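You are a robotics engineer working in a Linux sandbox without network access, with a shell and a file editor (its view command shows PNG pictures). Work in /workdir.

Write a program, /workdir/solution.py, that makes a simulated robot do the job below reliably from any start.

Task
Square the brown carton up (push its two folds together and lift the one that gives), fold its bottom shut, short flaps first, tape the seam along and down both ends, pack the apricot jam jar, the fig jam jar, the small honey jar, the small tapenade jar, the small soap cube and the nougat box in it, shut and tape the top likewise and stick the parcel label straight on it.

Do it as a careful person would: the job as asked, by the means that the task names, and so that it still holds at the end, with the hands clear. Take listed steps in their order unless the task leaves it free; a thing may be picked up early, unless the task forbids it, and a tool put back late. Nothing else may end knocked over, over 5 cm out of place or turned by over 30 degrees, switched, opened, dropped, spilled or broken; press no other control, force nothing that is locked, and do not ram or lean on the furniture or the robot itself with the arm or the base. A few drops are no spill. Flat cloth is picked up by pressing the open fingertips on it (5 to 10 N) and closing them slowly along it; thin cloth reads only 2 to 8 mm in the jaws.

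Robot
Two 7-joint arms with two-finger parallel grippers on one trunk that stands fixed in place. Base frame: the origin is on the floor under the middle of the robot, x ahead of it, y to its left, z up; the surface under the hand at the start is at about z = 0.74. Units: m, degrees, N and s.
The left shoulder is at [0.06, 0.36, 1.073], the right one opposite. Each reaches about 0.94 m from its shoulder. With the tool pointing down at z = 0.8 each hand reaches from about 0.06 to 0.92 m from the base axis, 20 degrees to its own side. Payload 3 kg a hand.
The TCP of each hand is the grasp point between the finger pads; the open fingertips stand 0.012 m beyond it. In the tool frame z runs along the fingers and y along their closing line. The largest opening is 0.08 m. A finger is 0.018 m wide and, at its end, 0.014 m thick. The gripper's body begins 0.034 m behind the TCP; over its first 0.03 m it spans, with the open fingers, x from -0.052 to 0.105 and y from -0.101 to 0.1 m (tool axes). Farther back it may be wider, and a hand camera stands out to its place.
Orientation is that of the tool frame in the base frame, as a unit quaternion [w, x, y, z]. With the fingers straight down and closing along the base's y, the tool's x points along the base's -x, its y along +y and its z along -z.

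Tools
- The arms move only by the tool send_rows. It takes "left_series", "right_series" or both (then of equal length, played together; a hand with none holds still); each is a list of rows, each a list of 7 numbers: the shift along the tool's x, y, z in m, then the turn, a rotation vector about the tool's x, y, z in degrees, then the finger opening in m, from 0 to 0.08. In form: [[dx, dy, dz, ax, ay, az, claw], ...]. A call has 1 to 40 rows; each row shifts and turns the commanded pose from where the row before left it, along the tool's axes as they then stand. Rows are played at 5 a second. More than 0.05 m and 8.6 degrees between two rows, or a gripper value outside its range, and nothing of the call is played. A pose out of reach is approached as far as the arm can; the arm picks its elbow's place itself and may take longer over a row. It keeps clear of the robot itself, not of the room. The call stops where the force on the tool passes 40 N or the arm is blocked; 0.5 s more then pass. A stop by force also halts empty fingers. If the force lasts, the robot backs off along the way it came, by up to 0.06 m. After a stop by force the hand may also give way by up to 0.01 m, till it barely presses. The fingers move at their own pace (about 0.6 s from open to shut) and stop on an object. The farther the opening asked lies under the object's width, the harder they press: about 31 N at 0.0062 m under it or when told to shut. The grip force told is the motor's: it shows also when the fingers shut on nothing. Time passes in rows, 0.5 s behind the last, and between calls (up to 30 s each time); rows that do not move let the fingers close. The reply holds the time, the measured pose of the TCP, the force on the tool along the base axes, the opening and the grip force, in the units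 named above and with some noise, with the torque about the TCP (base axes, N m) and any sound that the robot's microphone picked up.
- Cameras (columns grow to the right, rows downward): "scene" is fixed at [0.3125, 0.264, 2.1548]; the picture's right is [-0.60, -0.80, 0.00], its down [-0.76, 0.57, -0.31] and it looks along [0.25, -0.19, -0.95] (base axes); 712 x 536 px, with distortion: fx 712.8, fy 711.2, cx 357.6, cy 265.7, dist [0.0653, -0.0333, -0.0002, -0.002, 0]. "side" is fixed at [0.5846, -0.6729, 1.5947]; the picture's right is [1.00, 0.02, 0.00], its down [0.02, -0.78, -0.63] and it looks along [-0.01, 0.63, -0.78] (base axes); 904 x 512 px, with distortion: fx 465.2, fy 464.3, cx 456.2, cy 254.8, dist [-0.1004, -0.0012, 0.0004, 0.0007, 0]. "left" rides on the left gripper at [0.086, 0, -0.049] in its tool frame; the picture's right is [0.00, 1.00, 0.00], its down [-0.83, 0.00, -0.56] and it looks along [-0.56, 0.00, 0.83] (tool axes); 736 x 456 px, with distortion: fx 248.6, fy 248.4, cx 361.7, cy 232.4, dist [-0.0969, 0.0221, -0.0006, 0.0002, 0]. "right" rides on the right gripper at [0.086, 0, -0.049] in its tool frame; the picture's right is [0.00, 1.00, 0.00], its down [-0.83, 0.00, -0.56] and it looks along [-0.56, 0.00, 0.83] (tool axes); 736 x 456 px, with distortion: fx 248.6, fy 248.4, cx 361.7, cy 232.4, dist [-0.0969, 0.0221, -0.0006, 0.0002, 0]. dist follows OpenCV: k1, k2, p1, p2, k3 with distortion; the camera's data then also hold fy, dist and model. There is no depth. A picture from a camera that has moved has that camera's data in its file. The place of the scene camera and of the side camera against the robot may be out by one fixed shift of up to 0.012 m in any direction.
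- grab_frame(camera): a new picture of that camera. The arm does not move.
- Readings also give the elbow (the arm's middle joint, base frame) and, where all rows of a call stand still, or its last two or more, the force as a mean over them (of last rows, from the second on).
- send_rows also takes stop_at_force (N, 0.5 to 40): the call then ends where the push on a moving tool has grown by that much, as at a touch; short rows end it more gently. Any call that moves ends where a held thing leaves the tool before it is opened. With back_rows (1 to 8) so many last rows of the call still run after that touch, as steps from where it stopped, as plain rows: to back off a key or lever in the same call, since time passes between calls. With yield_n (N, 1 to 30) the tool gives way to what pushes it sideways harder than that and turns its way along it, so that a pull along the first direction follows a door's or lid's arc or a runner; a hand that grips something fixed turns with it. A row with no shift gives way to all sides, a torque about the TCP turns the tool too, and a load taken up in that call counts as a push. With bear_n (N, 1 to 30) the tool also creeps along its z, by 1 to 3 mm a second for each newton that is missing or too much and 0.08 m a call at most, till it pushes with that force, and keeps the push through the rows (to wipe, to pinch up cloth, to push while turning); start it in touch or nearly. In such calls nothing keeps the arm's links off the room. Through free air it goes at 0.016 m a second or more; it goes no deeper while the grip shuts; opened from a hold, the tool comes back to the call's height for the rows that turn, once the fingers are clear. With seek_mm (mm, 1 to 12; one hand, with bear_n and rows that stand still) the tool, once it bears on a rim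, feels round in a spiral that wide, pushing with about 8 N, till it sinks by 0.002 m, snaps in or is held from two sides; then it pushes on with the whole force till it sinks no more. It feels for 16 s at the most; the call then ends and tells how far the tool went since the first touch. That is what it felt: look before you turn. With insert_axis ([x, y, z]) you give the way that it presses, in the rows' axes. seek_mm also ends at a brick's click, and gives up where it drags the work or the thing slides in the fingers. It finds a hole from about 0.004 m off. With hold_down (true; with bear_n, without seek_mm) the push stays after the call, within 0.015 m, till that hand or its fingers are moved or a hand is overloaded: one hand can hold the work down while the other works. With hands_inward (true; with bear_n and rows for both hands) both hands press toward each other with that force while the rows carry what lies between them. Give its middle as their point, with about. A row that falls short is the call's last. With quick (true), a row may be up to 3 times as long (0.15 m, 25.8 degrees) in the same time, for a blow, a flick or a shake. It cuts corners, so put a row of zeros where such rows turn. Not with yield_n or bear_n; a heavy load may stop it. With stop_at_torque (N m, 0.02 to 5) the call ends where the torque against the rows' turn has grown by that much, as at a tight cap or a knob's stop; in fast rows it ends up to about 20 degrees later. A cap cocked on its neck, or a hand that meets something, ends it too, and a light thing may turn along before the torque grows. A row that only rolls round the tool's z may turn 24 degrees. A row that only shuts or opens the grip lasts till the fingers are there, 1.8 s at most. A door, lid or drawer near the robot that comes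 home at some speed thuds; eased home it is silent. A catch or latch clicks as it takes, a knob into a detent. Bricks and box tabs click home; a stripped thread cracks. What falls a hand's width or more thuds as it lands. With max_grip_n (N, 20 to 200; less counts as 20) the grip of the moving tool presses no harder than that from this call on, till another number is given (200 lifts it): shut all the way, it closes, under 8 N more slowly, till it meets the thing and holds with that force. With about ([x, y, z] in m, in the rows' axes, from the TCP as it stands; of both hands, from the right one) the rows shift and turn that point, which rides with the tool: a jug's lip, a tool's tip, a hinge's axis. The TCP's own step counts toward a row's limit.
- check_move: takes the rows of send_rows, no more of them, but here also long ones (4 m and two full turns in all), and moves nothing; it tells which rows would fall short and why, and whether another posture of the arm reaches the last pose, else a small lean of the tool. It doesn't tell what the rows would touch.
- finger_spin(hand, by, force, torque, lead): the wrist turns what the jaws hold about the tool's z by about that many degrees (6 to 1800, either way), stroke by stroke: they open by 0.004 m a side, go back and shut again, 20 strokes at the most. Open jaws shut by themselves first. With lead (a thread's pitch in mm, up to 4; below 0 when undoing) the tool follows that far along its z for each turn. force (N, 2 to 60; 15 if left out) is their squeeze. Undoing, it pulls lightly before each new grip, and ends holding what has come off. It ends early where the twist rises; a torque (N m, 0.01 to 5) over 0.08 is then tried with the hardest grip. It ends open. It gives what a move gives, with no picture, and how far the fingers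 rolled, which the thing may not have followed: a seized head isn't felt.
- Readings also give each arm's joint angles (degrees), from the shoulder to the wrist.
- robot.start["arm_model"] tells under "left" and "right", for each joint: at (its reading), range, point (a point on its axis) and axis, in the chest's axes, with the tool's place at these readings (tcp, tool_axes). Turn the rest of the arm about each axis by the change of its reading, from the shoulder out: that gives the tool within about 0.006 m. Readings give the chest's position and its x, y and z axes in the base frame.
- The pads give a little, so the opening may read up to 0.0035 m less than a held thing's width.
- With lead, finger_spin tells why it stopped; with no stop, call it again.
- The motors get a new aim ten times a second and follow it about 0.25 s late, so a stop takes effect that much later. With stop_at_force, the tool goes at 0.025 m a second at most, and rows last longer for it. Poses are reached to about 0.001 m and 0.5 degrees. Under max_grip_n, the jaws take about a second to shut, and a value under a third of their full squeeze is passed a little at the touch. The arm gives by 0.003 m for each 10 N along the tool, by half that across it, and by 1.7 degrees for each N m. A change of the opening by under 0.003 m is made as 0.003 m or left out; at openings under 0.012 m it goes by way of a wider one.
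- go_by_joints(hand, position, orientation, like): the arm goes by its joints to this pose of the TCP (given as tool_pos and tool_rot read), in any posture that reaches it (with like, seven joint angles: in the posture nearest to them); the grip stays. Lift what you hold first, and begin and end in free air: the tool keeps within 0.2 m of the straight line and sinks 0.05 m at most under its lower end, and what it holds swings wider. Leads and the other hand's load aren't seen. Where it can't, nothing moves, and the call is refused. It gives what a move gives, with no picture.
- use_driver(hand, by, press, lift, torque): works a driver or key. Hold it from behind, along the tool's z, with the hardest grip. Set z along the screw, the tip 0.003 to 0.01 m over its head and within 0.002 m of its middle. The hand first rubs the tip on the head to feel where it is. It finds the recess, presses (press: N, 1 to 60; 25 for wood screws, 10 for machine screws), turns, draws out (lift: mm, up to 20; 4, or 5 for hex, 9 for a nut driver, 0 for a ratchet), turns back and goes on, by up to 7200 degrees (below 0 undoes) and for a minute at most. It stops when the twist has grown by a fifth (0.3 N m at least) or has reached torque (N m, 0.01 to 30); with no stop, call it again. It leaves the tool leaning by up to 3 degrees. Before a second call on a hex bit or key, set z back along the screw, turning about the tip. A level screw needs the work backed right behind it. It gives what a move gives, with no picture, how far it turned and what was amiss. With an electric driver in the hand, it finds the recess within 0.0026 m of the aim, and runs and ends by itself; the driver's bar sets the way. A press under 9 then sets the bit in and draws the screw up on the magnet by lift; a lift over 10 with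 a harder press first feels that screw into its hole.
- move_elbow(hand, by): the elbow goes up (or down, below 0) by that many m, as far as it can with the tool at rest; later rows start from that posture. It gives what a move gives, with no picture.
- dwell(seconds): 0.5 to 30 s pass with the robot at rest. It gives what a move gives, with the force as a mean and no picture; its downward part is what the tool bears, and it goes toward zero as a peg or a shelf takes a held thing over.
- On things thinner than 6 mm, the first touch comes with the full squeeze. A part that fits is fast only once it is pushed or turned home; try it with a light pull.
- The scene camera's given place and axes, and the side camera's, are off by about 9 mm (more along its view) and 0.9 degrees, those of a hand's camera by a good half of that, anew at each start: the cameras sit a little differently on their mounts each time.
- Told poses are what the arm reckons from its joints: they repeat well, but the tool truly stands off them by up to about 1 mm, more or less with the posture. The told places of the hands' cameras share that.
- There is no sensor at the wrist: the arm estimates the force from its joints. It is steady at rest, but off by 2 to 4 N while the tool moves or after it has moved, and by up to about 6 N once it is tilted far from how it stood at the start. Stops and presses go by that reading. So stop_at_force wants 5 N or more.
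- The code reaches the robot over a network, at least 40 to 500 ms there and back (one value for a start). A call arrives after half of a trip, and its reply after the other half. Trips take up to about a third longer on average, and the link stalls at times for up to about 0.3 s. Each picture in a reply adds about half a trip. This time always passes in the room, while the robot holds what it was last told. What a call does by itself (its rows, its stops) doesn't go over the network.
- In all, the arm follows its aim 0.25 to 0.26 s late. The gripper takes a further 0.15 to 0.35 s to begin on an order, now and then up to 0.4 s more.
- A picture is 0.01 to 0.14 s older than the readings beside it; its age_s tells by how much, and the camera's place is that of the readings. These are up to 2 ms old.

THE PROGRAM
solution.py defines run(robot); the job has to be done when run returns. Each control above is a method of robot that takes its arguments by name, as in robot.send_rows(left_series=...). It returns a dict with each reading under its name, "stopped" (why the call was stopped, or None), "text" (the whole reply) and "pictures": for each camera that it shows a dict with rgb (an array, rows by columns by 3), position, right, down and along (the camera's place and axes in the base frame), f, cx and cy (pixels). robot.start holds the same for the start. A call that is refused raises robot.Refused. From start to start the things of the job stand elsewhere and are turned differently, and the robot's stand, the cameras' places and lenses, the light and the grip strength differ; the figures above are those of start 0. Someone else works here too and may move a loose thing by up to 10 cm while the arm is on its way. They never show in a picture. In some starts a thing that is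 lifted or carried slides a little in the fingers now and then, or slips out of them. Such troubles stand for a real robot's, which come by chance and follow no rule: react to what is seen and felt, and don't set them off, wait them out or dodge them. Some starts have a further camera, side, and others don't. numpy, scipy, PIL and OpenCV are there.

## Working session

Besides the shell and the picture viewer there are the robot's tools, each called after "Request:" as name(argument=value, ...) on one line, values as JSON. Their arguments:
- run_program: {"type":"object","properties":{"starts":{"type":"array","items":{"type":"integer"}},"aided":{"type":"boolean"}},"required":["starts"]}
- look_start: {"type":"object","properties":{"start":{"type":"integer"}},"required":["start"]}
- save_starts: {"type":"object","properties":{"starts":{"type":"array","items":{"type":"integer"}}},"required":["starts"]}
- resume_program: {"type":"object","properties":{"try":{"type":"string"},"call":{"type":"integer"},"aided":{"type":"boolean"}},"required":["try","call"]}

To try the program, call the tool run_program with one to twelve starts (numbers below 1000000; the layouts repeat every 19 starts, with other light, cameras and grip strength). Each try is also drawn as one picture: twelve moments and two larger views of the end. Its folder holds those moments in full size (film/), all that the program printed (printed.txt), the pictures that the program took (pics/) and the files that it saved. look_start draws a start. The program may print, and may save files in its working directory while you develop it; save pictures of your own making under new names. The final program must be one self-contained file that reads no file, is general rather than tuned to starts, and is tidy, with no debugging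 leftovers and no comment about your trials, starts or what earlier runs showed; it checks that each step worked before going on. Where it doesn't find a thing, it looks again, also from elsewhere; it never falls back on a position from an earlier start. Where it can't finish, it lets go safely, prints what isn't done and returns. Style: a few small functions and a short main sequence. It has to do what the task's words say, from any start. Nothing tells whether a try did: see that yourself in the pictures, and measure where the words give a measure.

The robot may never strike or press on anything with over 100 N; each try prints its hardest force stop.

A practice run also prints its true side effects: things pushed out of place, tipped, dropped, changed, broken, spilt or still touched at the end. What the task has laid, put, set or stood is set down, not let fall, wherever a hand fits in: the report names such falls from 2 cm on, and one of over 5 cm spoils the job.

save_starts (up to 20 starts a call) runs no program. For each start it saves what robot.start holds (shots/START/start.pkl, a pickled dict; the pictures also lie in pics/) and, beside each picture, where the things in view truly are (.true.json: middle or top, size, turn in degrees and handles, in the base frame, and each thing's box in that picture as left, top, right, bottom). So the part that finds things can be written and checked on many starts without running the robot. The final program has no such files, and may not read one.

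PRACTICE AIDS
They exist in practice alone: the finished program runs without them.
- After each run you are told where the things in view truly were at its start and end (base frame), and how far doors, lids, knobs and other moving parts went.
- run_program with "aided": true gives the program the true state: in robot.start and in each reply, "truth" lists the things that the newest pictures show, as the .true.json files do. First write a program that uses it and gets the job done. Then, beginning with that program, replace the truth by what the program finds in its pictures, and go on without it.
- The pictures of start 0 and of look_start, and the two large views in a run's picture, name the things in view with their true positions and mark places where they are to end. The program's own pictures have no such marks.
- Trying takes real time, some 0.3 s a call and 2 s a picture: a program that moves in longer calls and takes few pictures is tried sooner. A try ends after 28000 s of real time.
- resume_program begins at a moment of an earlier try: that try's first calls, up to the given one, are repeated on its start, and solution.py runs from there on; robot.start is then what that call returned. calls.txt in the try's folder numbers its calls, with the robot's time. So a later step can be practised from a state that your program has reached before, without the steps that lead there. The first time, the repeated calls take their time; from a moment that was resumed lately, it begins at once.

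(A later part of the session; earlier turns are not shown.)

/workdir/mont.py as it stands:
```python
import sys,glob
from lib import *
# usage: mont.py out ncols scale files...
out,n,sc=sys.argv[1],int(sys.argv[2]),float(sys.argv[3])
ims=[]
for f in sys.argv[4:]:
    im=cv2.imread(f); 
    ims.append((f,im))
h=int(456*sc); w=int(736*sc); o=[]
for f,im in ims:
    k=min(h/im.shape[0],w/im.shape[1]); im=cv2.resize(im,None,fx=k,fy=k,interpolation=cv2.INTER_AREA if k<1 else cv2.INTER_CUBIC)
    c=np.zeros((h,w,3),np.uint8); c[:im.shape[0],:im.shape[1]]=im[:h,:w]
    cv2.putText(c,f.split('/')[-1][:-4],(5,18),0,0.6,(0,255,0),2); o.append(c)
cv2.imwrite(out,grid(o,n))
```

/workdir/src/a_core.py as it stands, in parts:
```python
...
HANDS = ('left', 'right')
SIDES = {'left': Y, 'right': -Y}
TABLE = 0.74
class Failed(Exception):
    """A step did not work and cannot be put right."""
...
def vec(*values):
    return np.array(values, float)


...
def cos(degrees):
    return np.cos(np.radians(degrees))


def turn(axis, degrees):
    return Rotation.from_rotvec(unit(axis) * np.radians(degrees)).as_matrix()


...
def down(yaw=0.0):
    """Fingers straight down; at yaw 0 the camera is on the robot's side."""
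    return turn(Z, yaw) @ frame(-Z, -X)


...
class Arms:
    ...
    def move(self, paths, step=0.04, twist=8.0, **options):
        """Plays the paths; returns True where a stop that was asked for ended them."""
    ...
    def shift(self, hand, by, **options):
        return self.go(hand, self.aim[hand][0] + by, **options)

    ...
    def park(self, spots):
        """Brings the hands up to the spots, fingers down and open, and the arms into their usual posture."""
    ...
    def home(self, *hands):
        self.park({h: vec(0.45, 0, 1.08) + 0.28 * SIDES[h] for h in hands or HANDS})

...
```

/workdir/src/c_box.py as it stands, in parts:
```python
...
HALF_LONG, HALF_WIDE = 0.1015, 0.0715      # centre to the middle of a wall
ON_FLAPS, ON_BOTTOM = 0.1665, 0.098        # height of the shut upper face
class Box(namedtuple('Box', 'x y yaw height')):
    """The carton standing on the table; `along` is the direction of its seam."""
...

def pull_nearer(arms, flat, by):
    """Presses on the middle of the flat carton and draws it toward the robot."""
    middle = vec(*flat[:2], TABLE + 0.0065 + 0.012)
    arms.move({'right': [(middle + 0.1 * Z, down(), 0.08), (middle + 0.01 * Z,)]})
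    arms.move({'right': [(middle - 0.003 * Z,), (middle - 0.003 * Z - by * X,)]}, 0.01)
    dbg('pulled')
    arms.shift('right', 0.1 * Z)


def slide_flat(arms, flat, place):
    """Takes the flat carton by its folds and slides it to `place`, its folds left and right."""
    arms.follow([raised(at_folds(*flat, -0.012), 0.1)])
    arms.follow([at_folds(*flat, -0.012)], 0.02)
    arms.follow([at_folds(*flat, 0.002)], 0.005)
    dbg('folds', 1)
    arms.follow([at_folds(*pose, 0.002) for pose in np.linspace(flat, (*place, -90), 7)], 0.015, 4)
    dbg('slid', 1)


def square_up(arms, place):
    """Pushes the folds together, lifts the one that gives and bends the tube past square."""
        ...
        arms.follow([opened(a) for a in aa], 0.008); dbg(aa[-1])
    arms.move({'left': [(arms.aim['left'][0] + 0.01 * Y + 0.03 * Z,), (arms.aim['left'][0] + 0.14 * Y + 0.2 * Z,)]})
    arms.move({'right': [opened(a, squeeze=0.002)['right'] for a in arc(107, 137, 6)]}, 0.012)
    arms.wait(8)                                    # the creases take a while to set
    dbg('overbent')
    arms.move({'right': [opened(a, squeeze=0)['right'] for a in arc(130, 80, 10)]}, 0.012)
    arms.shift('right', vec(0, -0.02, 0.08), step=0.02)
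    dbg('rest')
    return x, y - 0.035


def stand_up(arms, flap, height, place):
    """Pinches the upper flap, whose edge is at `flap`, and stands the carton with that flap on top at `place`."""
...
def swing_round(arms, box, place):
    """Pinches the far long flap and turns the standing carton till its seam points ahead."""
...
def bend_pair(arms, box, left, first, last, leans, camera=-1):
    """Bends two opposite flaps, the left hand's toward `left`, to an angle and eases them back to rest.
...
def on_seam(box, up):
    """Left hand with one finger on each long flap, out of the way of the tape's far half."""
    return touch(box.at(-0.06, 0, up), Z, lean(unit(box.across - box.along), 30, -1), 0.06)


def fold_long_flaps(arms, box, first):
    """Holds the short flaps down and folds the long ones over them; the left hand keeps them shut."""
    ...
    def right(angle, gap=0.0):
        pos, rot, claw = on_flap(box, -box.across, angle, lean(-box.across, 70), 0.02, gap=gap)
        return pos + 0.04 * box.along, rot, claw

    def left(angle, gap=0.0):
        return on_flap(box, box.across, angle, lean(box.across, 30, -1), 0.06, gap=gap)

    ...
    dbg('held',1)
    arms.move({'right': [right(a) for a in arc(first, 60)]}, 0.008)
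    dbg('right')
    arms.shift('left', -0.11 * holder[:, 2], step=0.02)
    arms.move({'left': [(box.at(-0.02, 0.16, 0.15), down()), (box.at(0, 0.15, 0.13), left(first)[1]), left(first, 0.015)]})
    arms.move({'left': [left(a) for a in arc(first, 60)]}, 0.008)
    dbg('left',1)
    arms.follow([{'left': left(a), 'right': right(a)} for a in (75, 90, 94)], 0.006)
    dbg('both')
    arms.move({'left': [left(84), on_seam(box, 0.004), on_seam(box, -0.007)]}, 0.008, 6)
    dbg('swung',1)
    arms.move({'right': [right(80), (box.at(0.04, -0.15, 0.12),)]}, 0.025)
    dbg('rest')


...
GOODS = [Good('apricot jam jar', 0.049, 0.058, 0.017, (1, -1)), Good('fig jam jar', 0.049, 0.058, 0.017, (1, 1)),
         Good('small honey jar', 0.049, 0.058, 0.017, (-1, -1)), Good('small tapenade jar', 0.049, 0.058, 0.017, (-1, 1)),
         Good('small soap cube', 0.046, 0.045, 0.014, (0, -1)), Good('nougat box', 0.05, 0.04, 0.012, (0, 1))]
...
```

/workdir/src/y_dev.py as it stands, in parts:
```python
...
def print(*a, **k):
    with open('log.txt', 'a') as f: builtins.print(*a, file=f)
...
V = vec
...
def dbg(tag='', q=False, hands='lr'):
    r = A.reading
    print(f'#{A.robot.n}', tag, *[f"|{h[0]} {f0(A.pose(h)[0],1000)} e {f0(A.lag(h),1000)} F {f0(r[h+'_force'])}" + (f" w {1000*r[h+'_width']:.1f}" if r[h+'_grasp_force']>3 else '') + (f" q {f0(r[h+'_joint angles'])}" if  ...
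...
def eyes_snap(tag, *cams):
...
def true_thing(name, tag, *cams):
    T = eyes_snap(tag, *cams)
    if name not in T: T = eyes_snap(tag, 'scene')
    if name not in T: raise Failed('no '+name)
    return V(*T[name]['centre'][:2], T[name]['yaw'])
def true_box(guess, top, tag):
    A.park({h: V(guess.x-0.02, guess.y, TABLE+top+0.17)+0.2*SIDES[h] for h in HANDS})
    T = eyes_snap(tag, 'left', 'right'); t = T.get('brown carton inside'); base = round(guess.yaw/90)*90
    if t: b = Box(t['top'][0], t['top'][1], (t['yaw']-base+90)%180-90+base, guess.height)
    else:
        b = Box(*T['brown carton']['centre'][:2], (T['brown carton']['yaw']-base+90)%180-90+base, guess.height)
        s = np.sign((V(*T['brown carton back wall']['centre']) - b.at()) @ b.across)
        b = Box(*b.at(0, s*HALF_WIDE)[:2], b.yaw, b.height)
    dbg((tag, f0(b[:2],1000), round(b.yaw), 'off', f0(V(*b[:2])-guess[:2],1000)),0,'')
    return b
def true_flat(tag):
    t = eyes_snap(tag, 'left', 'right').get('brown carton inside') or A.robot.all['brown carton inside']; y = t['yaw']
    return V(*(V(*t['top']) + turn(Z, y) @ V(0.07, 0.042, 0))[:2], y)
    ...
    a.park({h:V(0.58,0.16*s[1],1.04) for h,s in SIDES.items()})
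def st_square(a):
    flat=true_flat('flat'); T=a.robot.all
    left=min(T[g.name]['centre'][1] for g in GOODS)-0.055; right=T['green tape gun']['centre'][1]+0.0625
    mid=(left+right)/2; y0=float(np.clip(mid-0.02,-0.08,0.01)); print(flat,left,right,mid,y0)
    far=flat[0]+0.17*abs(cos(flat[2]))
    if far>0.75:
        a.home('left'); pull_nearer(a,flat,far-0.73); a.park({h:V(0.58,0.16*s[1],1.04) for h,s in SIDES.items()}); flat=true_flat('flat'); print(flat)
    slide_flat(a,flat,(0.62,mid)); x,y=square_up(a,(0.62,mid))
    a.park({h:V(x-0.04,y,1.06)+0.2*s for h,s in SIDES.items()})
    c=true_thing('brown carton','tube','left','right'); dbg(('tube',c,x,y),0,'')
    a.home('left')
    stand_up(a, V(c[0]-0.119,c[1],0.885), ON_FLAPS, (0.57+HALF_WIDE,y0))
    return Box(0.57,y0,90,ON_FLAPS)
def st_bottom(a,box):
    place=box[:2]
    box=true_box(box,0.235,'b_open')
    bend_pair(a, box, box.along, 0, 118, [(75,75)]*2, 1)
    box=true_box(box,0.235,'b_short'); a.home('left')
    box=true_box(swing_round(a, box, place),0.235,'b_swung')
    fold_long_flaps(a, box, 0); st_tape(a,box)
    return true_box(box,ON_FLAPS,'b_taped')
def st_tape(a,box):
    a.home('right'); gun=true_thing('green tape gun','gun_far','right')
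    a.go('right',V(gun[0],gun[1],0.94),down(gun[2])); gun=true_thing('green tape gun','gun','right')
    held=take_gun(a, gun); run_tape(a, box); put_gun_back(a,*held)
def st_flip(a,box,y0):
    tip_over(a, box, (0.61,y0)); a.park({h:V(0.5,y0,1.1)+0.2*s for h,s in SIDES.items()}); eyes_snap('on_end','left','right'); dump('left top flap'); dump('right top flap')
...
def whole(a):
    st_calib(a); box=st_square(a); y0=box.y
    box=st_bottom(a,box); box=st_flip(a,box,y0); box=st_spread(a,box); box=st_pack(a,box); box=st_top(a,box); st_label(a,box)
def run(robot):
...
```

```bash
cd /workdir && for r in runs/048*; do echo $r; ls -l --time-style=full-iso $r $r/pics | awk '{print $7,$9}' | sort | sed -n '3p;$p'; done; python - <<'EOF'
s=open('src/c_box.py').read()
a=s.index('def pull_nearer'); b=s.index('def slide_flat')
s=s[:a]+'''def free_place(flat, things, xs):
    """The place near `flat` where the flat carton and the hands at its folds keep clear of the things (x, y, radius)."""
    rim = np.array([(u, v) for u in np.linspace(-0.17, 0.17, 7) for v in (-0.118, 0.118)]
                   + [(u, v) for u in (-0.205, 0.205) for v in np.linspace(-0.1, 0.1, 5)]) @ turn(Z, flat[2])[:2, :2].T

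    def merit(place):
        room = (np.linalg.norm((place + rim)[:, None] - things[:, :2], axis=2) - things[:, 2]).min()
        return min(room, 0.02) - 0.05 * np.linalg.norm(place - flat[:2])
    return max((vec(x, y) for x in xs for y in flat[1] + np.arange(-0.12, 0.121, 0.005)), key=merit)


def drag_flat(arms, flat, place):
    """Presses on the middle of the flat carton and draws it to `place`."""
    hand, height = 'left' if flat[1] > 0 else 'right', TABLE + 0.0185
    arms.move({hand: [(vec(*flat[:2], height + 0.1), down(), 0.08), (vec(*flat[:2], height + 0.01),)]})
    arms.move({hand: [(vec(*flat[:2], height - 0.003),), (vec(*place, height - 0.003),)]}, 0.01)
    dbg('pulled')
    arms.shift(hand, 0.1 * Z)


'''+s[b:]
open('src/c_box.py','w').write(s)
s=open('src/y_dev.py').read()
a=s.index('def st_square'); b=s.index('def st_tape')
s=s[:a]+'''def st_square(a):
    flat=true_flat('flat'); T=a.robot.all; g=T['green tape gun']
    things=np.array([(*T[k.name]['centre'][:2],0.06) for k in GOODS]+[(*(V(*g['centre'])+turn(Z,g['yaw'])@V(u,v,0))[:2],r) for u,v,r in ((0.035,0.0075,0.06),(-0.06,-0.017,0.02),(-0.12,-0.017,0.02))])
    place=free_place(flat,things,np.linspace(0.56,0.73-0.17*abs(cos(flat[2])),8)); print(flat,place)
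    if np.linalg.norm(place-flat[:2])>0.012:
        a.home(); drag_flat(a,flat,place); a.park({h:V(0.54,place[1],1.04)+0.2*s for h,s in SIDES.items()}); flat=true_flat('flat'); print(flat)
    place=free_place(V(0.57,(flat[1]-0.01)/2,-90),things,[0.57]); print(place); y0=float(np.clip(place[1]-0.02,-0.08,0.01))
    slide_flat(a,flat,place); x,y=square_up(a,place)
    a.park({h:V(x-0.04,y,1.06)+0.2*s for h,s in SIDES.items()})
    c=true_thing('brown carton','tube','left','right'); dbg(('tube',c,x,y),0,'')
    a.home('left')
    stand_up(a, V(c[0]-0.119,c[1],0.885), ON_FLAPS, (0.57+HALF_WIDE,y0))
    return Box(0.57,y0,90,ON_FLAPS)
def st_bottom(a,box):
    place=box[:2]
    box=true_box(box,0.235,'b_open')
    bend_pair(a, box, box.along, 0, 112, [(75,75)]*2, 1)
    box=true_box(box,0.235,'b_short'); a.home('left')
    return st_bottom2(a,swing_round(a, box, place))
def st_bottom2(a,box):
    box=true_box(box,0.235,'b_swung')
    bend_pair(a, box, box.across, 0, -58, [(5,5)]*2)
    box=true_box(box,0.235,'b_spread')
    fold_long_flaps(a, box, -30); st_tape(a,box)
    return true_box(box,ON_FLAPS,'b_taped')
'''+s[b:]
s=s.replace("""    box=st_bottom(a,box); box=st_flip""","""    rest(a,st_bottom(a,box),y0)
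def rest(a,box,y0):
    box=st_flip""")
s=s.replace("return x, y - 0.035","return x, y - 0.02")
open('src/y_dev.py','w').write(s)
s=open('src/c_box.py').read().replace("return x, y - 0.035","return x, y - 0.02");open('src/c_box.py','w').write(s)
EOF
./B
```

```text
runs/048_start11
 
10:50:03.603940017 film
runs/048_start15
 
10:46:21.767930661 film
runs/048_start6
 
10:45:27.407928368 film
```

Request:
run_program(starts=[11,6,15,3], aided=true)

```text
start 11: the program ran to its end; ended at 197 s after 92 calls; force stops 0; side effects: pc carton front bottom is still touched; picture: runs/049_start11/film.png
truly, at the start (base frame, m): brown carton middle [0.611, 0.073, 0.741], turned -16.0 degrees; apricot jam jar middle [0.775, 0.374, 0.774], turned -108.0 degrees; brown carton inside top [0.599, 0.033, 0.813], turned -16.0 degrees; fig jam jar middle [0.75, 0.296, 0.774], turned -108.0 degrees; small honey jar middle [0.856, 0.348, 0.774], turned -108.0 degrees; small tapenade jar middle [0.831, 0.27, 0.774], turned -108.0 degrees; small soap cube middle [0.694, 0.4, 0.767], turned -108.0 degrees; nougat box middle [0.669, 0.321, 0.765], turned -108.0 degrees; parcel label middle [0.674, -0.517, 0.815], turned -78.0 degrees; green tape gun middle [0.648, -0.298, 0.769], turned 0.0 degrees; brown carton front bottom flap middle [0.588, -0.006, 0.741], turned to 0.0 degrees (shut 90.0, open 0.0); brown carton left bottom flap middle [0.56, 0.005, 0.747], turned to 0.0 degrees (shut 90.0, open 0.0); brown carton back bottom flap middle [0.723, -0.045, 0.75], turned to 0.0 degrees (shut 90.0, open 0.0); brown carton left top flap middle [0.604, 0.158, 0.747], turned to 0.0 degrees (shut 90.0, open 0.0); brown carton right bottom flap middle [0.753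, -0.05, 0.744], turned to -0.0 degrees (shut 90.0, open 0.0); brown carton front top flap middle [0.634, 0.153, 0.741], turned to 0.0 degrees (shut 90.0, open 0.0)
truly, at the end (base frame, m): brown carton middle [0.51, 0.039, 0.858], turned -164.0 degrees; apricot jam jar middle [0.775, 0.374, 0.774], turned -108.0 degrees; brown carton inside top [0.53, -0.029, 0.9], turned -164.0 degrees; fig jam jar middle [0.75, 0.296, 0.774], turned -108.0 degrees; small honey jar middle [0.856, 0.348, 0.774], turned -108.0 degrees; small tapenade jar middle [0.831, 0.27, 0.774], turned -108.0 degrees; small soap cube middle [0.694, 0.4, 0.767], turned -108.0 degrees; nougat box middle [0.669, 0.321, 0.765], turned -108.0 degrees; parcel label middle [0.674, -0.517, 0.815], turned -78.0 degrees; brown carton front bottom flap middle [0.52, 0.005, 0.905], turned to 90.3 degrees (shut 90.0, open 0.0); brown carton right bottom flap middle [0.469, -0.046, 0.902], turned to 90.0 degrees (shut 90.0, open 0.0); brown carton back bottom flap middle [0.549, -0.07, 0.928], turned to 50.3 degrees (shut 90.0, open 0.0); brown carton left bottom flap middle [0.597, -0.011, 0.902], turned to 90.0 degrees (shut 90.0, open 0.0); brown carton right wall middle [0.436, -0.057, 0.858], turned to 92.6 degrees (shut 90.0, open 0.0); brown carton back wall middle [0.556, -0.096, 0.857], turned to 87.4 degrees (shut 90.0, open 0.0); brown carton left wall middle [0.631, 0.0, 0.858], turned to 92.6 degrees (shut 90.0, open 0.0)
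truly, parts that move: brown carton front bottom flap turns from 90 (shut) to 0 (open) degrees: 0 at the start, -57 to 90.3 on the way, 90.3 at the end; brown carton left bottom flap turns from 90 (shut) to 0 (open) degrees: 0 at the start, 0 to 103.2 on the way, 90 at the end; brown carton back bottom flap turns from 90 (shut) to 0 (open) degrees: 0 at the start, -58 to 90.3 on the way, 50.3 at the end; brown carton left top flap turns from 90 (shut) to 0 (open) degrees: 0 at the start, 0 to 0 on the way, 0 at the end; brown carton right bottom flap turns from 90 (shut) to 0 (open) degrees: -0 at the start, -0 to 102.8 on the way, 90 at the end; brown carton front top flap turns from 90 (shut) to 0 (open) degrees: 0 at the start, 0 to 1 on the way, 0.9 at the end; brown carton left wall turns from 90 (shut) to 0 (open) degrees: 2 at the start, 2 to 134.2 on the way, 92.6 at the end; brown carton back top flap turns from 90 (shut) to 0 (open) degrees: 0 at the start, -0.5 to 0.1 on the way, -0.5 at the end

start 6: the program ran to its end; ended at 208 s after 92 calls; force stops 0; side effects: pc carton front bottom is still touched; picture: runs/049_start6/film.png
truly, at the start (base frame, m): brown carton middle [0.562, -0.103, 0.741], turned -71.0 degrees; apricot jam jar middle [0.667, 0.182, 0.774], turned 12.0 degrees; brown carton inside top [0.523, -0.117, 0.813], turned -71.0 degrees; fig jam jar middle [0.747, 0.199, 0.774], turned 12.0 degrees; small honey jar middle [0.649, 0.265, 0.774], turned 12.0 degrees; small tapenade jar middle [0.729, 0.282, 0.774], turned 12.0 degrees; small soap cube middle [0.685, 0.099, 0.767], turned 12.0 degrees; nougat box middle [0.765, 0.116, 0.765], turned 12.0 degrees; parcel label middle [0.653, -0.568,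 0.815], turned -73.0 degrees; goods tray middle [0.707, 0.191, 0.748], turned 12.0 degrees; brown carton back bottom flap middle [0.53, -0.262, 0.75], turned to 0.0 degrees (shut 90.0, open 0.0); brown carton front bottom flap middle [0.484, -0.13, 0.741], turned to 0.0 degrees (shut 90.0, open 0.0); brown carton left bottom flap middle [0.477, -0.101, 0.747], turned to 0.0 degrees (shut 90.0, open 0.0); brown carton left top flap middle [0.627, -0.048, 0.747], turned to 0.0 degrees (shut 90.0, open 0.0); brown carton back wall middle [0.608, -0.235, 0.75], turned to 178.0 degrees (shut 90.0, open 0.0); brown carton left wall middle [0.552, -0.075, 0.747], turned to 2.0 degrees (shut 90.0, open 0.0)
truly, at the end (base frame, m): brown carton middle [0.499, -0.053, 0.858], turned -160.0 degrees; apricot jam jar middle [0.668, 0.182, 0.774], turned 12.0 degrees; brown carton inside top [0.524, -0.12, 0.9], turned -160.0 degrees; fig jam jar middle [0.748, 0.199, 0.774], turned 12.0 degrees; small honey jar middle [0.65, 0.265, 0.774], turned 12.0 degrees; small tapenade jar middle [0.73, 0.283, 0.774], turned 12.0 degrees; small soap cube middle [0.686, 0.099, 0.767], turned 12.0 degrees; nougat box middle [0.766, 0.116, 0.765], turned 12.0 degrees; parcel label middle [0.653, -0.568, 0.815], turned -73.0 degrees; brown carton front bottom flap middle [0.512, -0.086, 0.905], turned to 90.1 degrees (shut 90.0, open 0.0); brown carton left bottom flap middle [0.59, -0.098, 0.902], turned to 89.7 degrees (shut 90.0, open 0.0); brown carton right bottom flap middle [0.464, -0.14, 0.902], turned to 89.7 degrees (shut 90.0, open 0.0); brown carton back bottom flap middle [0.545, -0.159, 0.928], turned to 50.5 degrees (shut 90.0, open 0.0); brown carton left wall middle [0.622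, -0.084, 0.858], turned to 92.6 degrees (shut 90.0, open 0.0); brown carton right wall middle [0.432, -0.154, 0.858], turned to 92.6 degrees (shut 90.0, open 0.0); brown carton back wall middle [0.555, -0.185, 0.858], turned to 87.4 degrees (shut 90.0, open 0.0)
truly, parts that move: brown carton back bottom flap turns from 90 (shut) to 0 (open) degrees: 0 at the start, -56.1 to 90 on the way, 50.5 at the end; brown carton front bottom flap turns from 90 (shut) to 0 (open) degrees: 0 at the start, -56.6 to 90.1 on the way, 90.1 at the end; brown carton left bottom flap turns from 90 (shut) to 0 (open) degrees: 0 at the start, 0 to 102.6 on the way, 89.7 at the end; brown carton left top flap turns from 90 (shut) to 0 (open) degrees: 0 at the start, 0 to 0 on the way, 0 at the end; brown carton back wall turns from 90 (shut) to 0 (open) degrees: 178 at the start, 46.8 to 178 on the way, 87.4 at the end; brown carton left wall turns from 90 (shut) to 0 (open) degrees: 2 at the start, 2 to 133.2 on the way, 92.6 at the end; brown carton back top flap turns from 90 (shut) to 0 (open) degrees: 0 at the start, 0 to 0.6 on the way, 0.6 at the end; brown carton front top flap turns from 90 (shut) to 0 (open) degrees: 0 at the start, 0 to 0.6 on the way, 0.6 at the end

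start 15: the program ran to its end; ended at 193 s after 92 calls; force stops 0; side effects: pc carton front bottom is still touched; picture: runs/049_start15/film.png
truly, at the start (base frame, m): brown carton middle [0.653, 0.185, 0.741], turned -103.0 degrees; apricot jam jar middle [0.59, 0.487, 0.774], turned -86.0 degrees; brown carton inside top [0.612, 0.194, 0.813], turned -103.0 degrees; fig jam jar middle [0.596, 0.406, 0.774], turned -86.0 degrees; small honey jar middle [0.675, 0.493, 0.774], turned -86.0 degrees; small tapenade jar middle [0.681, 0.411, 0.774], turned -86.0 degrees; small soap cube middle [0.506, 0.482, 0.767], turned -86.0 degrees; nougat box middle [0.511, 0.4, 0.765], turned -86.0 degrees; parcel label middle [0.6, -0.363, 0.815], turned -86.0 degrees; brown carton back wall middle [0.621, 0.048, 0.75], turned to 178.0 degrees (shut 90.0, open 0.0); brown carton back bottom flap middle [0.541, 0.067, 0.75], turned to 0.0 degrees (shut 90.0, open 0.0); brown carton back top flap middle [0.702, 0.029, 0.75], turned to 0.0 degrees (shut 90.0, open 0.0); brown carton right bottom flap middle [0.537, 0.037, 0.744], turned to -0.0 degrees (shut 90.0, open 0.0); goods tray middle [0.593, 0.446, 0.748], turned -86.0 degrees; green tape gun middle [0.605, -0.169, 0.769], turned 11.0 degrees; brown carton front bottom flap middle [0.572, 0.203, 0.741], turned to 0.0 degrees (shut 90.0, open 0.0)
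truly, at the end (base frame, m): brown carton middle [0.5, 0.038, 0.858], turned -161.0 degrees; apricot jam jar middle [0.59, 0.487, 0.774], turned -86.0 degrees; brown carton inside top [0.524, -0.029, 0.9], turned -161.0 degrees; fig jam jar middle [0.596, 0.406, 0.774], turned -86.0 degrees; small honey jar middle [0.675, 0.493, 0.774], turned -86.0 degrees; small tapenade jar middle [0.681, 0.411, 0.774], turned -86.0 degrees; small soap cube middle [0.506, 0.482, 0.767], turned -86.0 degrees; nougat box middle [0.511, 0.4, 0.765], turned -86.0 degrees; parcel label middle [0.6, -0.363, 0.815], turned -86.0 degrees; brown carton front bottom flap middle [0.512, 0.005, 0.905], turned to 90.2 degrees (shut 90.0, open 0.0); brown carton left bottom flap middle [0.59, -0.008, 0.902], turned to 89.9 degrees (shut 90.0, open 0.0); brown carton right bottom flap middle [0.464, -0.049, 0.902], turned to 89.9 degrees (shut 90.0, open 0.0); brown carton back bottom flap middle [0.545, -0.069, 0.928], turned to 50.2 degrees (shut 90.0, open 0.0); brown carton left wall middle [0.623, 0.006, 0.858], turned to 92.6 degrees (shut 90.0, open 0.0); brown carton right wall middle [0.431, -0.062, 0.858], turned to 92.6 degrees (shut 90.0, open 0.0); brown carton back wall middle [0.554, -0.094, 0.858], turned to 87.4 degrees (shut 90.0, open 0.0)
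truly, parts that move: brown carton back wall turns from 90 (shut) to 0 (open) degrees: 178 at the start, 46.2 to 178 on the way, 87.4 at the end; brown carton back bottom flap turns from 90 (shut) to 0 (open) degrees: 0 at the start, -57.2 to 90.1 on the way, 50.2 at the end; brown carton back top flap turns from 90 (shut) to 0 (open) degrees: 0 at the start, 0 to 0.4 on the way, 0.4 at the end; brown carton right bottom flap turns from 90 (shut) to 0 (open) degrees: -0 at the start, -0 to 102.7 on the way, 89.9 at the end; brown carton front bottom flap turns from 90 (shut) to 0 (open) degrees: 0 at the start, -56.6 to 90.2 on the way, 90.2 at the end; brown carton left bottom flap turns from 90 (shut) to 0 (open) degrees: 0 at the start, 0 to 102.9 on the way, 89.9 at the end; brown carton left wall turns from 90 (shut) to 0 (open) degrees: 2 at the start, 2 to 133.8 on the way, 92.6 at the end; brown carton left top flap turns from 90 (shut) to 0 (open) degrees: 0 at the start, 0 to 0 on the way, 0 at the end

start 3: the program ran to its end; ended at 209 s after 93 calls; force stops 0; side effects: pc carton front bottom is still touched; picture: runs/049_start3/film.png
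truly, at the start (base frame, m): brown carton middle [0.666, -0.041, 0.741], turned -123.0 degrees; apricot jam jar middle [0.661, 0.257, 0.774], turned -179.0 degrees; brown carton inside top [0.631, -0.018, 0.813], turned -123.0 degrees; fig jam jar middle [0.579, 0.255, 0.774], turned -179.0 degrees; small honey jar middle [0.663, 0.172, 0.774], turned -179.0 degrees; small tapenade jar middle [0.581, 0.17, 0.774], turned -179.0 degrees; small soap cube middle [0.659, 0.342, 0.767], turned -179.0 degrees; nougat box middle [0.578, 0.34, 0.765], turned -179.0 degrees; parcel label middle [0.689, -0.509, 0.815], turned -92.0 degrees; brown carton back wall middle [0.59, -0.158, 0.75], turned to 178.0 degrees (shut 90.0, open 0.0); brown carton back bottom flap middle [0.52, -0.113, 0.75], turned to 0.0 degrees (shut 90.0, open 0.0); brown carton right wall middle [0.573, -0.183, 0.744], turned to 2.0 degrees (shut 90.0, open 0.0); brown carton right bottom flap middle [0.506, -0.14, 0.744], turned to -0.0 degrees (shut 90.0, open 0.0); brown carton back top flap middle [0.659, -0.203, 0.75], turned to 0.0 degrees (shut 90.0, open 0.0); brown carton right top flap middle [0.64, -0.227, 0.744], turned to -0.0 degrees (shut 90.0, open 0.0); brown carton front bottom flap middle [0.596, 0.005, 0.741], turned to 0.0 degrees (shut 90.0, open 0.0)
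truly, at the end (base frame, m): brown carton middle [0.5, -0.053, 0.858], turned -160.0 degrees; apricot jam jar middle [0.661, 0.257, 0.774], turned -179.0 degrees; brown carton inside top [0.524, -0.12, 0.9], turned -160.0 degrees; fig jam jar middle [0.579, 0.255, 0.774], turned -179.0 degrees; small honey jar middle [0.663, 0.172, 0.774], turned -179.0 degrees; small tapenade jar middle [0.581, 0.172, 0.774], turned -179.0 degrees; small soap cube middle [0.66, 0.342, 0.767], turned -179.0 degrees; nougat box middle [0.578, 0.34, 0.765], turned -179.0 degrees; parcel label middle [0.689, -0.509, 0.815], turned -92.0 degrees; brown carton front bottom flap middle [0.512, -0.087, 0.905], turned to 90.0 degrees (shut 90.0, open 0.0); brown carton right bottom flap middle [0.465, -0.14, 0.902], turned to 89.7 degrees (shut 90.0, open 0.0); brown carton left bottom flap middle [0.59, -0.098, 0.902], turned to 89.7 degrees (shut 90.0, open 0.0); brown carton back bottom flap middle [0.546, -0.16, 0.928], turned to 50.4 degrees (shut 90.0, open 0.0); brown carton left wall middle [0.623, -0.085, 0.858], turned to 92.6 degrees (shut 90.0, open 0.0); brown carton right wall middle [0.432, -0.154, 0.858], turned to 92.6 degrees (shut 90.0, open 0.0); brown carton back wall middle [0.555, -0.185, 0.858], turned to 87.4 degrees (shut 90.0, open 0.0)
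truly, parts that move: brown carton back wall turns from 90 (shut) to 0 (open) degrees: 178 at the start, 45.9 to 178 on the way, 87.4 at the end; brown carton back bottom flap turns from 90 (shut) to 0 (open) degrees: 0 at the start, -56.8 to 90.1 on the way, 50.4 at the end; brown carton right wall turns from 90 (shut) to 0 (open) degrees: 2 at the start, 2 to 134.1 on the way, 92.6 at the end; brown carton right bottom flap turns from 90 (shut) to 0 (open) degrees: -0 at the start, -0 to 102.9 on the way, 89.7 at the end; brown carton back top flap turns from 90 (shut) to 0 (open) degrees: 0 at the start, 0 to 1 on the way, 0.9 at the end; brown carton right top flap turns from 90 (shut) to 0 (open) degrees: -0 at the start, -0 to -0 on the way, -0 at the end; brown carton front bottom flap turns from 90 (shut) to 0 (open) degrees: 0 at the start, -56 to 90.1 on the way, 90 at the end; brown carton left bottom flap turns from 90 (shut) to 0 (open) degrees: 0 at the start, 0 to 102.7 on the way, 89.7 at the end
```

```bash
cd /workdir && for r in runs/049*; do ./L 200 $r | tail -9; tail -1 $r/calls.txt; done
```

```text
#77 ('b_spread', '577,3', 0, 'off', '0,1') | th 87 BB:-27 FB:-27 LB:54 RB:54 in 577,3,900 y180 t90
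#79 held |l 578,16,917 e 1,0,1 F 2,1,4 q 4,23,28,119,13,31,109 |r 617,-128,943 e -0,-1,-1 F -2,-1,-1 q -16,26,25,119,76,62,42 | th 87 BB:-27 FB:-27 LB:90 RB:90 in 568,5,900 y180 t90
#80 right |l 577,16,918 e 0,0,1 F 2,2,4 |r 617,-45,940 e 0,1,3 F -2,-3,8 | th 88 BB:49 FB:-27 LB:90 RB:90 in 567,11,900 y-180 t90
#83 left |l 577,43,942 e 0,-0,3 F 0,-0,5 q 1,17,27,123,36,33,-93 |r 617,-45,939 e 0,1,2 F -1,-3,6 q -9,29,28,115,80,55,42 | th 89 BB:50 FB:63 LB:88 RB:88 in 564,12,900 y180 t90
#84 both |l 577,40,922 e 0,-0,3 F 0,-2,6 |r 617,-38,919 e -0,1,3 F -1,-3,9 | th 89 BB:90 FB:90 LB:90 RB:90 in 564,14,900 y180 t90
#85 swung |l 514,7,921 e 1,-0,7 F 2,1,16 q 31,13,12,139,34,-2,-37 |r 616,-38,918 e -0,1,2 F -1,-2,7 q -8,32,28,114,81,53,40 | th 93 BB:90 FB:90 LB:90 RB:90 in 530,-30,900 y-164 t90
#86 rest |l 514,7,921 e 1,0,7 F 1,2,16 |r 616,-146,1026 e -1,1,-1 F -1,-2,-1 | th 93 BB:50 FB:90 LB:90 RB:90 in 530,-29,900 y-164 t90
FAILED no green tape gun
#89 abort |l 514,7,921 e 1,-0,7 F 2,1,15 q 31,13,12,139,34,-2,-37 |r 449,-280,1079 e -1,0,-1 F -1,-0,1 q -16,-30,26,144,14,63,-0 | th 93 BB:50 FB:90 LB:90 RB:90 in 530,-29,900 y-164 t90
92 197.1 s grab_frame
#77 ('b_spread', '577,12', 0, 'off', '0,1') | th 86 BB:-27 FB:-26 LB:54 RB:53 in 577,12,900 y-180 t90
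#79 held |l 577,24,918 e -0,-0,1 F 0,-0,3 q 4,22,27,120,15,31,106 |r 618,-118,944 e 1,0,-0 F -1,-1,-2 q 1,24,8,118,81,67,41 | th 88 BB:-27 FB:-26 LB:90 RB:90 in 567,13,900 y-180 t90
#80 right |l 577,25,918 e 0,-0,1 F 1,-1,3 |r 618,-35,940 e 1,2,3 F 1,-1,8 | th 88 BB:56 FB:-26 LB:90 RB:90 in 567,16,900 y-180 t90
#83 left |l 577,52,942 e 0,-1,3 F -1,-0,5 q 2,17,25,123,38,34,-95 |r 618,-35,940 e 1,2,2 F 0,-2,6 q 6,27,12,114,87,60,42 | th 89 BB:56 FB:60 LB:88 RB:88 in 564,17,900 y180 t90
#84 both |l 577,48,922 e 0,-1,3 F -1,-1,5 |r 618,-28,919 e 1,2,3 F -1,-2,5 | th 89 BB:90 FB:89 LB:90 RB:90 in 564,18,900 y180 t90
#85 swung |l 514,16,921 e 1,0,7 F -1,1,13 q 27,13,15,139,38,-3,-42 |r 617,-28,919 e 0,2,3 F -0,-2,3 q 7,30,12,113,88,59,40 | th 93 BB:90 FB:90 LB:90 RB:90 in 524,-29,900 y-161 t90
#86 rest |l 514,17,921 e 1,1,7 F -1,2,13 |r 617,-136,1026 e 0,1,-0 F -0,-2,-1 | th 93 BB:50 FB:90 LB:90 RB:90 in 524,-29,900 y-161 t90
FAILED no green tape gun
#89 abort |l 514,17,921 e 1,0,7 F 1,0,12 q 28,13,15,139,38,-2,-42 |r 451,-278,1080 e 1,2,-1 F -0,-0,-1 q 1,-27,10,144,5,62,7 | th 93 BB:50 FB:90 LB:90 RB:90 in 524,-29,900 y-161 t90
92 193.4 s grab_frame
#78 ('b_spread', '576,-78', 0, 'off', '0,1') | th 87 BB:-27 FB:-27 LB:54 RB:54 in 576,-78,900 y180 t90
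#80 held |l 576,-66,917 e 0,-0,1 F 0,-2,6 q 22,28,16,110,15,33,114 |r 616,-207,945 e -0,1,0 F 2,3,2 q 2,23,-5,119,77,77,39 | th 87 BB:-27 FB:-27 LB:91 RB:91 in 566,-76,900 y-180 t90
#81 right |l 576,-65,918 e 0,-0,1 F 1,-2,5 |r 616,-124,941 e -0,3,4 F 0,3,8 | th 87 BB:57 FB:-27 LB:90 RB:91 in 566,-76,900 y-180 t90
#84 left |l 576,-38,942 e 0,-1,3 F 1,-3,8 q 14,23,22,115,34,31,-84 |r 616,-124,940 e -0,3,2 F 1,3,6 q 7,24,0,118,83,70,40 | th 89 BB:58 FB:60 LB:88 RB:88 in 563,-75,900 y-180 t90
#85 both |l 576,-41,922 e 0,-0,3 F 2,-3,8 |r 616,-117,920 e -0,3,3 F 0,4,10 | th 89 BB:90 FB:90 LB:90 RB:90 in 563,-74,900 y-180 t90
#86 swung |l 512,-74,922 e 1,-0,7 F 1,-1,18 q 54,19,-6,129,25,1,-21 |r 616,-118,919 e -0,3,3 F 0,4,8 q 7,27,1,117,84,70,38 | th 93 BB:90 FB:90 LB:90 RB:90 in 525,-120,900 y-160 t90
#87 rest |l 512,-74,922 e 1,-0,7 F 2,-1,17 |r 615,-226,1026 e -1,2,0 F -0,4,1 | th 93 BB:50 FB:90 LB:90 RB:90 in 524,-120,900 y-160 t90
FAILED no green tape gun
#90 abort |l 512,-74,922 e 1,-0,7 F 2,-1,16 q 54,19,-6,130,25,1,-21 |r 450,-278,1080 e 1,2,-0 F 1,-1,-1 q 9,-26,3,144,1,62,10 | th 93 BB:50 FB:90 LB:90 RB:90 in 524,-120,900 y-160 t90
93 208.5 s grab_frame
#77 ('b_spread', '578,-78', 0, 'off', '1,2') | th 87 BB:-26 FB:-27 LB:54 RB:53 in 578,-78,900 y180 t90
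#79 held |l 579,-65,918 e 1,1,1 F -0,-1,5 q 23,28,15,109,17,34,112 |r 618,-208,944 e 0,0,0 F -1,-2,4 q 15,25,-19,118,81,82,38 | th 87 BB:-26 FB:-27 LB:90 RB:90 in 569,-76,900 y180 t90
#80 right |l 579,-65,918 e 1,1,1 F -1,-1,4 |r 618,-124,940 e 0,2,3 F -2,-3,10 | th 87 BB:55 FB:-27 LB:90 RB:90 in 569,-74,900 y180 t90
#83 left |l 578,-39,941 e 0,-2,3 F -0,-1,7 q 15,23,21,115,34,31,-84 |r 618,-125,939 e -0,2,2 F 0,-3,8 q 22,25,-16,118,88,75,40 | th 89 BB:57 FB:61 LB:88 RB:88 in 565,-74,900 y180 t90
#84 both |l 578,-42,922 e 0,-1,3 F -0,-0,7 |r 618,-118,919 e 0,2,3 F -1,-3,10 | th 89 BB:90 FB:90 LB:90 RB:90 in 565,-73,900 y180 t90
#85 swung |l 514,-74,922 e 1,0,7 F 1,1,13 q 54,20,-7,129,26,1,-22 |r 618,-118,919 e 0,2,3 F -2,-3,9 q 22,28,-15,117,89,75,38 | th 93 BB:90 FB:90 LB:90 RB:90 in 524,-120,900 y-160 t90
#86 rest |l 514,-74,922 e 1,-0,7 F 0,1,14 |r 617,-227,1027 e -1,1,0 F 0,-2,1 | th 93 BB:50 FB:90 LB:90 RB:90 in 524,-120,900 y-160 t90
FAILED no green tape gun
#89 abort |l 514,-74,922 e 1,-0,7 F 1,1,13 q 54,20,-6,129,26,1,-22 |r 450,-279,1080 e -0,1,0 F 0,0,-0 q 23,-27,-10,144,-5,62,16 | th 93 BB:50 FB:90 LB:90 RB:90 in 524,-120,900 y-160 t90
92 207.6 s grab_frame
```

```bash
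cd /workdir && for r in runs/049*; do ls -ld --time-style=full-iso $r/film | awk '{print $7,$9}'; done; ls runs/049_start11/pics | tail -12 | tr '\n' ' '; python mont.py v/m.png 2 0.9 $(ls runs/049_start11/pics/*.png | tail -7 | head -4)
```

```text
11:01:58.707970179 runs/049_start11/film
11:01:27.795968875 runs/049_start15/film
11:01:55.395970039 runs/049_start3/film
11:01:56.959970105 runs/049_start6/film
099_right.json 099_right.png 113_right.json 113_right.png 114_scene.json 114_scene.png 115_scene.json 115_scene.png 116_left.json 116_left.png 117_right.json 117_right.png 
```

View /workdir/v/m.png

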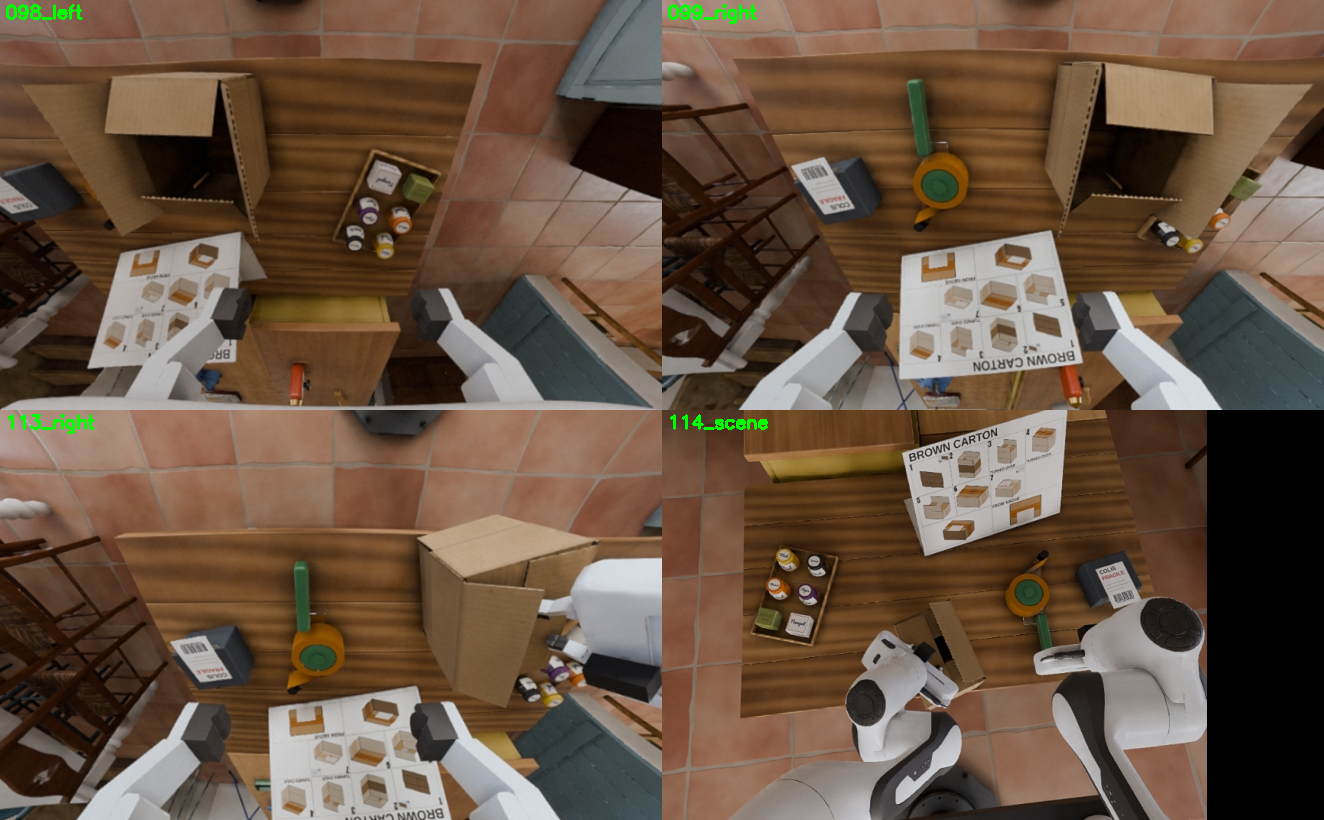

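```bash
cd /workdir && python - <<'EOF'
s=open('src/c_box.py').read()
s=s.replace("""    dbg('both')
    arms.move({'left': [left(84), on_seam(box, 0.004), on_seam(box, -0.007)]}, 0.008, 6)""","""    arms.move({'left': left(84), 'right': right(104)}, 0.004)
    dbg('both')
    arms.move({'left': [on_seam(box, 0.004), on_seam(box, -0.007)]}, 0.008, 6)""")
open('src/c_box.py','w').write(s)
s=open('src/y_dev.py').read()
s=s.replace("""    if name not in T: T = eyes_snap(tag, 'scene')
    if name not in T: raise Failed('no '+name)
""","""    T = A.robot.all
""")
s=s.replace("""def true_box(guess, top, tag):
    A.park({h: V(guess.x-0.02, guess.y, TABLE+top+0.17)+0.2*SIDES[h] for h in HANDS})
    T = eyes_snap(tag, 'left', 'right')""","""def true_box(guess, top, tag, hands=HANDS):
    A.park({h: V(guess.x-0.02, guess.y, TABLE+top+0.17)+0.2*SIDES[h] for h in hands})
    T = eyes_snap(tag, *hands, *([] if len(hands)>1 else ['scene']))""")
s=s.replace("""def st_tape(a,box):
""","""def st_tape(a,box):
    box=true_box(box,box.height,'held',['right'])
""")
open('src/y_dev.py','w').write(s)
EOF
cat > e.py <<'EOF'
CALL0=77
def experiment(a):
    a.robot.all.update({t['name']:t for t in GT})
    box=Box(0.577,0.003,0,ON_FLAPS)
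    fold_long_flaps(a, box, -30); st_tape(a,box)
    rest(a,true_box(box,ON_FLAPS,'b_taped'),0.003)
EOF
cat > gt.py <<'EOF'
import sys,json
from lib import *
T={}
for l in open(sys.argv[1]+'/looks.jsonl'): T.update(json.loads(l)['truth'])
print('GT='+repr([{k:t[k] for k in ('name','centre','yaw')} for n,t in T.items() if 'carton' not in n]))
EOF
python gt.py runs/049_start11 >> e.py; ./B
```

```text
(no output)
```

Request:
resume_program(try="049_start11", call=77, aided=true)

```text
start 11: the program ran to its end; ended at 212 s after 24 calls; force stops 0; side effects: pc carton back bottom is still touched; pc carton front bottom is still touched; picture: runs/050_start11/film.png
truly, at the start (base frame, m): brown carton middle [0.611, 0.073, 0.741], turned -16.0 degrees; apricot jam jar middle [0.775, 0.374, 0.774], turned -108.0 degrees; brown carton inside top [0.599, 0.033, 0.813], turned -16.0 degrees; fig jam jar middle [0.75, 0.296, 0.774], turned -108.0 degrees; small honey jar middle [0.856, 0.348, 0.774], turned -108.0 degrees; small tapenade jar middle [0.831, 0.27, 0.774], turned -108.0 degrees; small soap cube middle [0.694, 0.4, 0.767], turned -108.0 degrees; nougat box middle [0.669, 0.321, 0.765], turned -108.0 degrees; parcel label middle [0.674, -0.517, 0.815], turned -78.0 degrees; green tape gun middle [0.648, -0.298, 0.769], turned 0.0 degrees; brown carton front bottom flap middle [0.588, -0.006, 0.741], turned to 0.0 degrees (shut 90.0, open 0.0); brown carton left bottom flap middle [0.56, 0.005, 0.747], turned to 0.0 degrees (shut 90.0, open 0.0); brown carton back bottom flap middle [0.723, -0.045, 0.75], turned to 0.0 degrees (shut 90.0, open 0.0); brown carton left top flap middle [0.604, 0.158, 0.747], turned to 0.0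 degrees (shut 90.0, open 0.0); brown carton right bottom flap middle [0.753, -0.05, 0.744], turned to -0.0 degrees (shut 90.0, open 0.0); brown carton front top flap middle [0.634, 0.153, 0.741], turned to 0.0 degrees (shut 90.0, open 0.0)
truly, at the end (base frame, m): brown carton middle [0.565, 0.057, 0.858], turned -180.0 degrees; apricot jam jar middle [0.775, 0.374, 0.774], turned -108.0 degrees; brown carton inside top [0.565, -0.015, 0.899], turned -180.0 degrees; fig jam jar middle [0.75, 0.296, 0.774], turned -108.0 degrees; small honey jar middle [0.856, 0.348, 0.774], turned -108.0 degrees; small tapenade jar middle [0.831, 0.27, 0.774], turned -108.0 degrees; small soap cube middle [0.694, 0.4, 0.767], turned -108.0 degrees; nougat box middle [0.669, 0.321, 0.765], turned -108.0 degrees; parcel label middle [0.674, -0.517, 0.815], turned -78.0 degrees; brown carton right bottom flap middle [0.498, -0.016, 0.901], turned to 89.6 degrees (shut 90.0, open 0.0); brown carton front bottom flap middle [0.565, 0.021, 0.905], turned to 89.3 degrees (shut 90.0, open 0.0); brown carton back bottom flap middle [0.562, -0.051, 0.904], turned to 89.1 degrees (shut 90.0, open 0.0); brown carton right wall middle [0.462, -0.015, 0.857], turned to 88.6 degrees (shut 90.0, open 0.0); brown carton left bottom flap middle [0.63, -0.015, 0.901], turned to 89.6 degrees (shut 90.0, open 0.0); brown carton back wall middle [0.562, -0.086, 0.856], turned to 91.4 degrees (shut 90.0, open 0.0); brown carton right top flap middle [0.463, -0.013, 0.777], turned to 0.7 degrees (shut 90.0, open 0.0)
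truly, parts that move: brown carton front bottom flap turns from 90 (shut) to 0 (open) degrees: 0 at the start, -57 to 90.3 on the way, 89.3 at the end; brown carton left bottom flap turns from 90 (shut) to 0 (open) degrees: 0 at the start, 0 to 103.2 on the way, 89.6 at the end; brown carton back bottom flap turns from 90 (shut) to 0 (open) degrees: 0 at the start, -58 to 90.4 on the way, 89.1 at the end; brown carton left top flap turns from 90 (shut) to 0 (open) degrees: 0 at the start, 0 to 0 on the way, 0 at the end; brown carton right bottom flap turns from 90 (shut) to 0 (open) degrees: -0 at the start, -0 to 102.8 on the way, 89.6 at the end; brown carton front top flap turns from 90 (shut) to 0 (open) degrees: 0 at the start, 0 to 1.4 on the way, 1.4 at the end; brown carton left wall turns from 90 (shut) to 0 (open) degrees: 2 at the start, 2 to 134.2 on the way, 88.7 at the end; brown carton back top flap turns from 90 (shut) to 0 (open) degrees: 0 at the start, -0.2 to 0.6 on the way, 0.6 at the end
```

```bash
cd /workdir && ./L 170
```

```text
runs/050_start11 11:10:52
#79 held |l 578,17,918 e 1,1,1 F 3,0,4 q 4,23,28,119,14,31,108 |r 616,-127,943 e -1,0,-1 F -2,-3,-1 q -16,26,25,119,76,62,42 | th 87 BB:-27 FB:-27 LB:90 RB:90 in 568,5,90
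#80 right |l 578,17,918 e 1,1,1 F 2,0,4 |r 617,-44,940 e -0,2,3 F -1,-2,8 | th 87 BB:56 FB:-27 LB:90 RB:91 in 568,5,900 y-180 t90
#83 left |l 578,44,941 e 1,1,3 F 1,-1,5 q 2,17,27,123,37,33,-93 |r 617,-44,939 e -0,2,2 F -1,-2,5 q -9,29,28,115,81,54,43 | th 89 BB:57 FB:59 LB:88 RB:88 in 565,6,900 y18
#85 both |l 578,41,927 e 1,-0,2 F 3,-1,4 |r 617,-36,918 e 0,3,9 F -2,-3,24 | th 89 BB:90 FB:82 LB:90 RB:90 in 565,8,900 y180 t90
#86 swung |l 513,8,920 e 0,1,5 F 2,0,12 q 32,13,11,139,34,-3,-38 |r 617,-37,916 e -0,2,7 F -2,-4,18 q -8,33,28,114,82,53,40 | th 89 BB:90 FB:90 LB:90 RB:90 in 565,-16,898
#87 rest |l 513,10,920 e 0,2,6 F 0,4,15 |r 616,-147,1026 e -1,0,-1 F -0,-2,-1 | th 89 BB:90 FB:90 LB:90 RB:90 in 565,-15,898 y180 t91
#90 ('held', '565,-15', 0, 'off', '-12,-18') | th 89 BB:90 FB:90 LB:90 RB:90 in 565,-15,898 y180 t91
#97 gun |l 513,9,920 e 1,2,6 F -0,1,13 |r 599,-313,769 e -3,1,-0 F -4,-1,4 w 22.0 | th 89 BB:90 FB:90 LB:90 RB:90 in 565,-15,898 y180 t91
 NOTE 98 ['heard: thud']
 STOP 98 stopped in row 10 (right hand): the held thing left the tool; the comm
FAILED stopped in row 10 (right hand): the held thing left the tool; the commanded pose is now the measured one
#98 abort |l 513,9,922 e 0,2,8 F 2,1,3 q 31,13,12,139,34,-2,-38 |r 601,-314,1049 e 0,0,0 F -1,-1,0 w .0 q -16,1,21,121,-0,58,5 | th 89 BB:89 FB:89 LB:90 RB:90 in 565,-15,
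```

```bash
cd /workdir && ls runs/050_start11/film runs/050_start11/pics | tr '\n' ' '; tail -8 runs/050_start11/calls.txt; python mont.py v/m.png 2 0.9 $(ls runs/050_start11/pics/*.png | tail -4) runs/050_start11/film/1*.png
```

```text
runs/050_start11/film: 00_0s.png 01_17s.png 02_30s.png 03_50s.png 04_73s.png 05_87s.png 06_112s.png 07_127s.png 08_149s.png 09_181s.png 10_197s.png 11_212s.png  runs/050_start11/pics: 100_right.json 100_right.png 115_right.json 115_right.png 116_scene.json 116_scene.png 118_right.json 118_right.png 120_right.json 120_right.png 126_scene.json 126_scene.png 127_left.json 127_left.png 128_right.json 128_right.png 94 201.6 s grab_frame
95 204.2 s send_rows
96 205.4 s send_rows
97 207.5 s send_rows
98 210.9 s send_rows
99 211.1 s grab_frame
100 211.4 s grab_frame
101 211.7 s grab_frame
```

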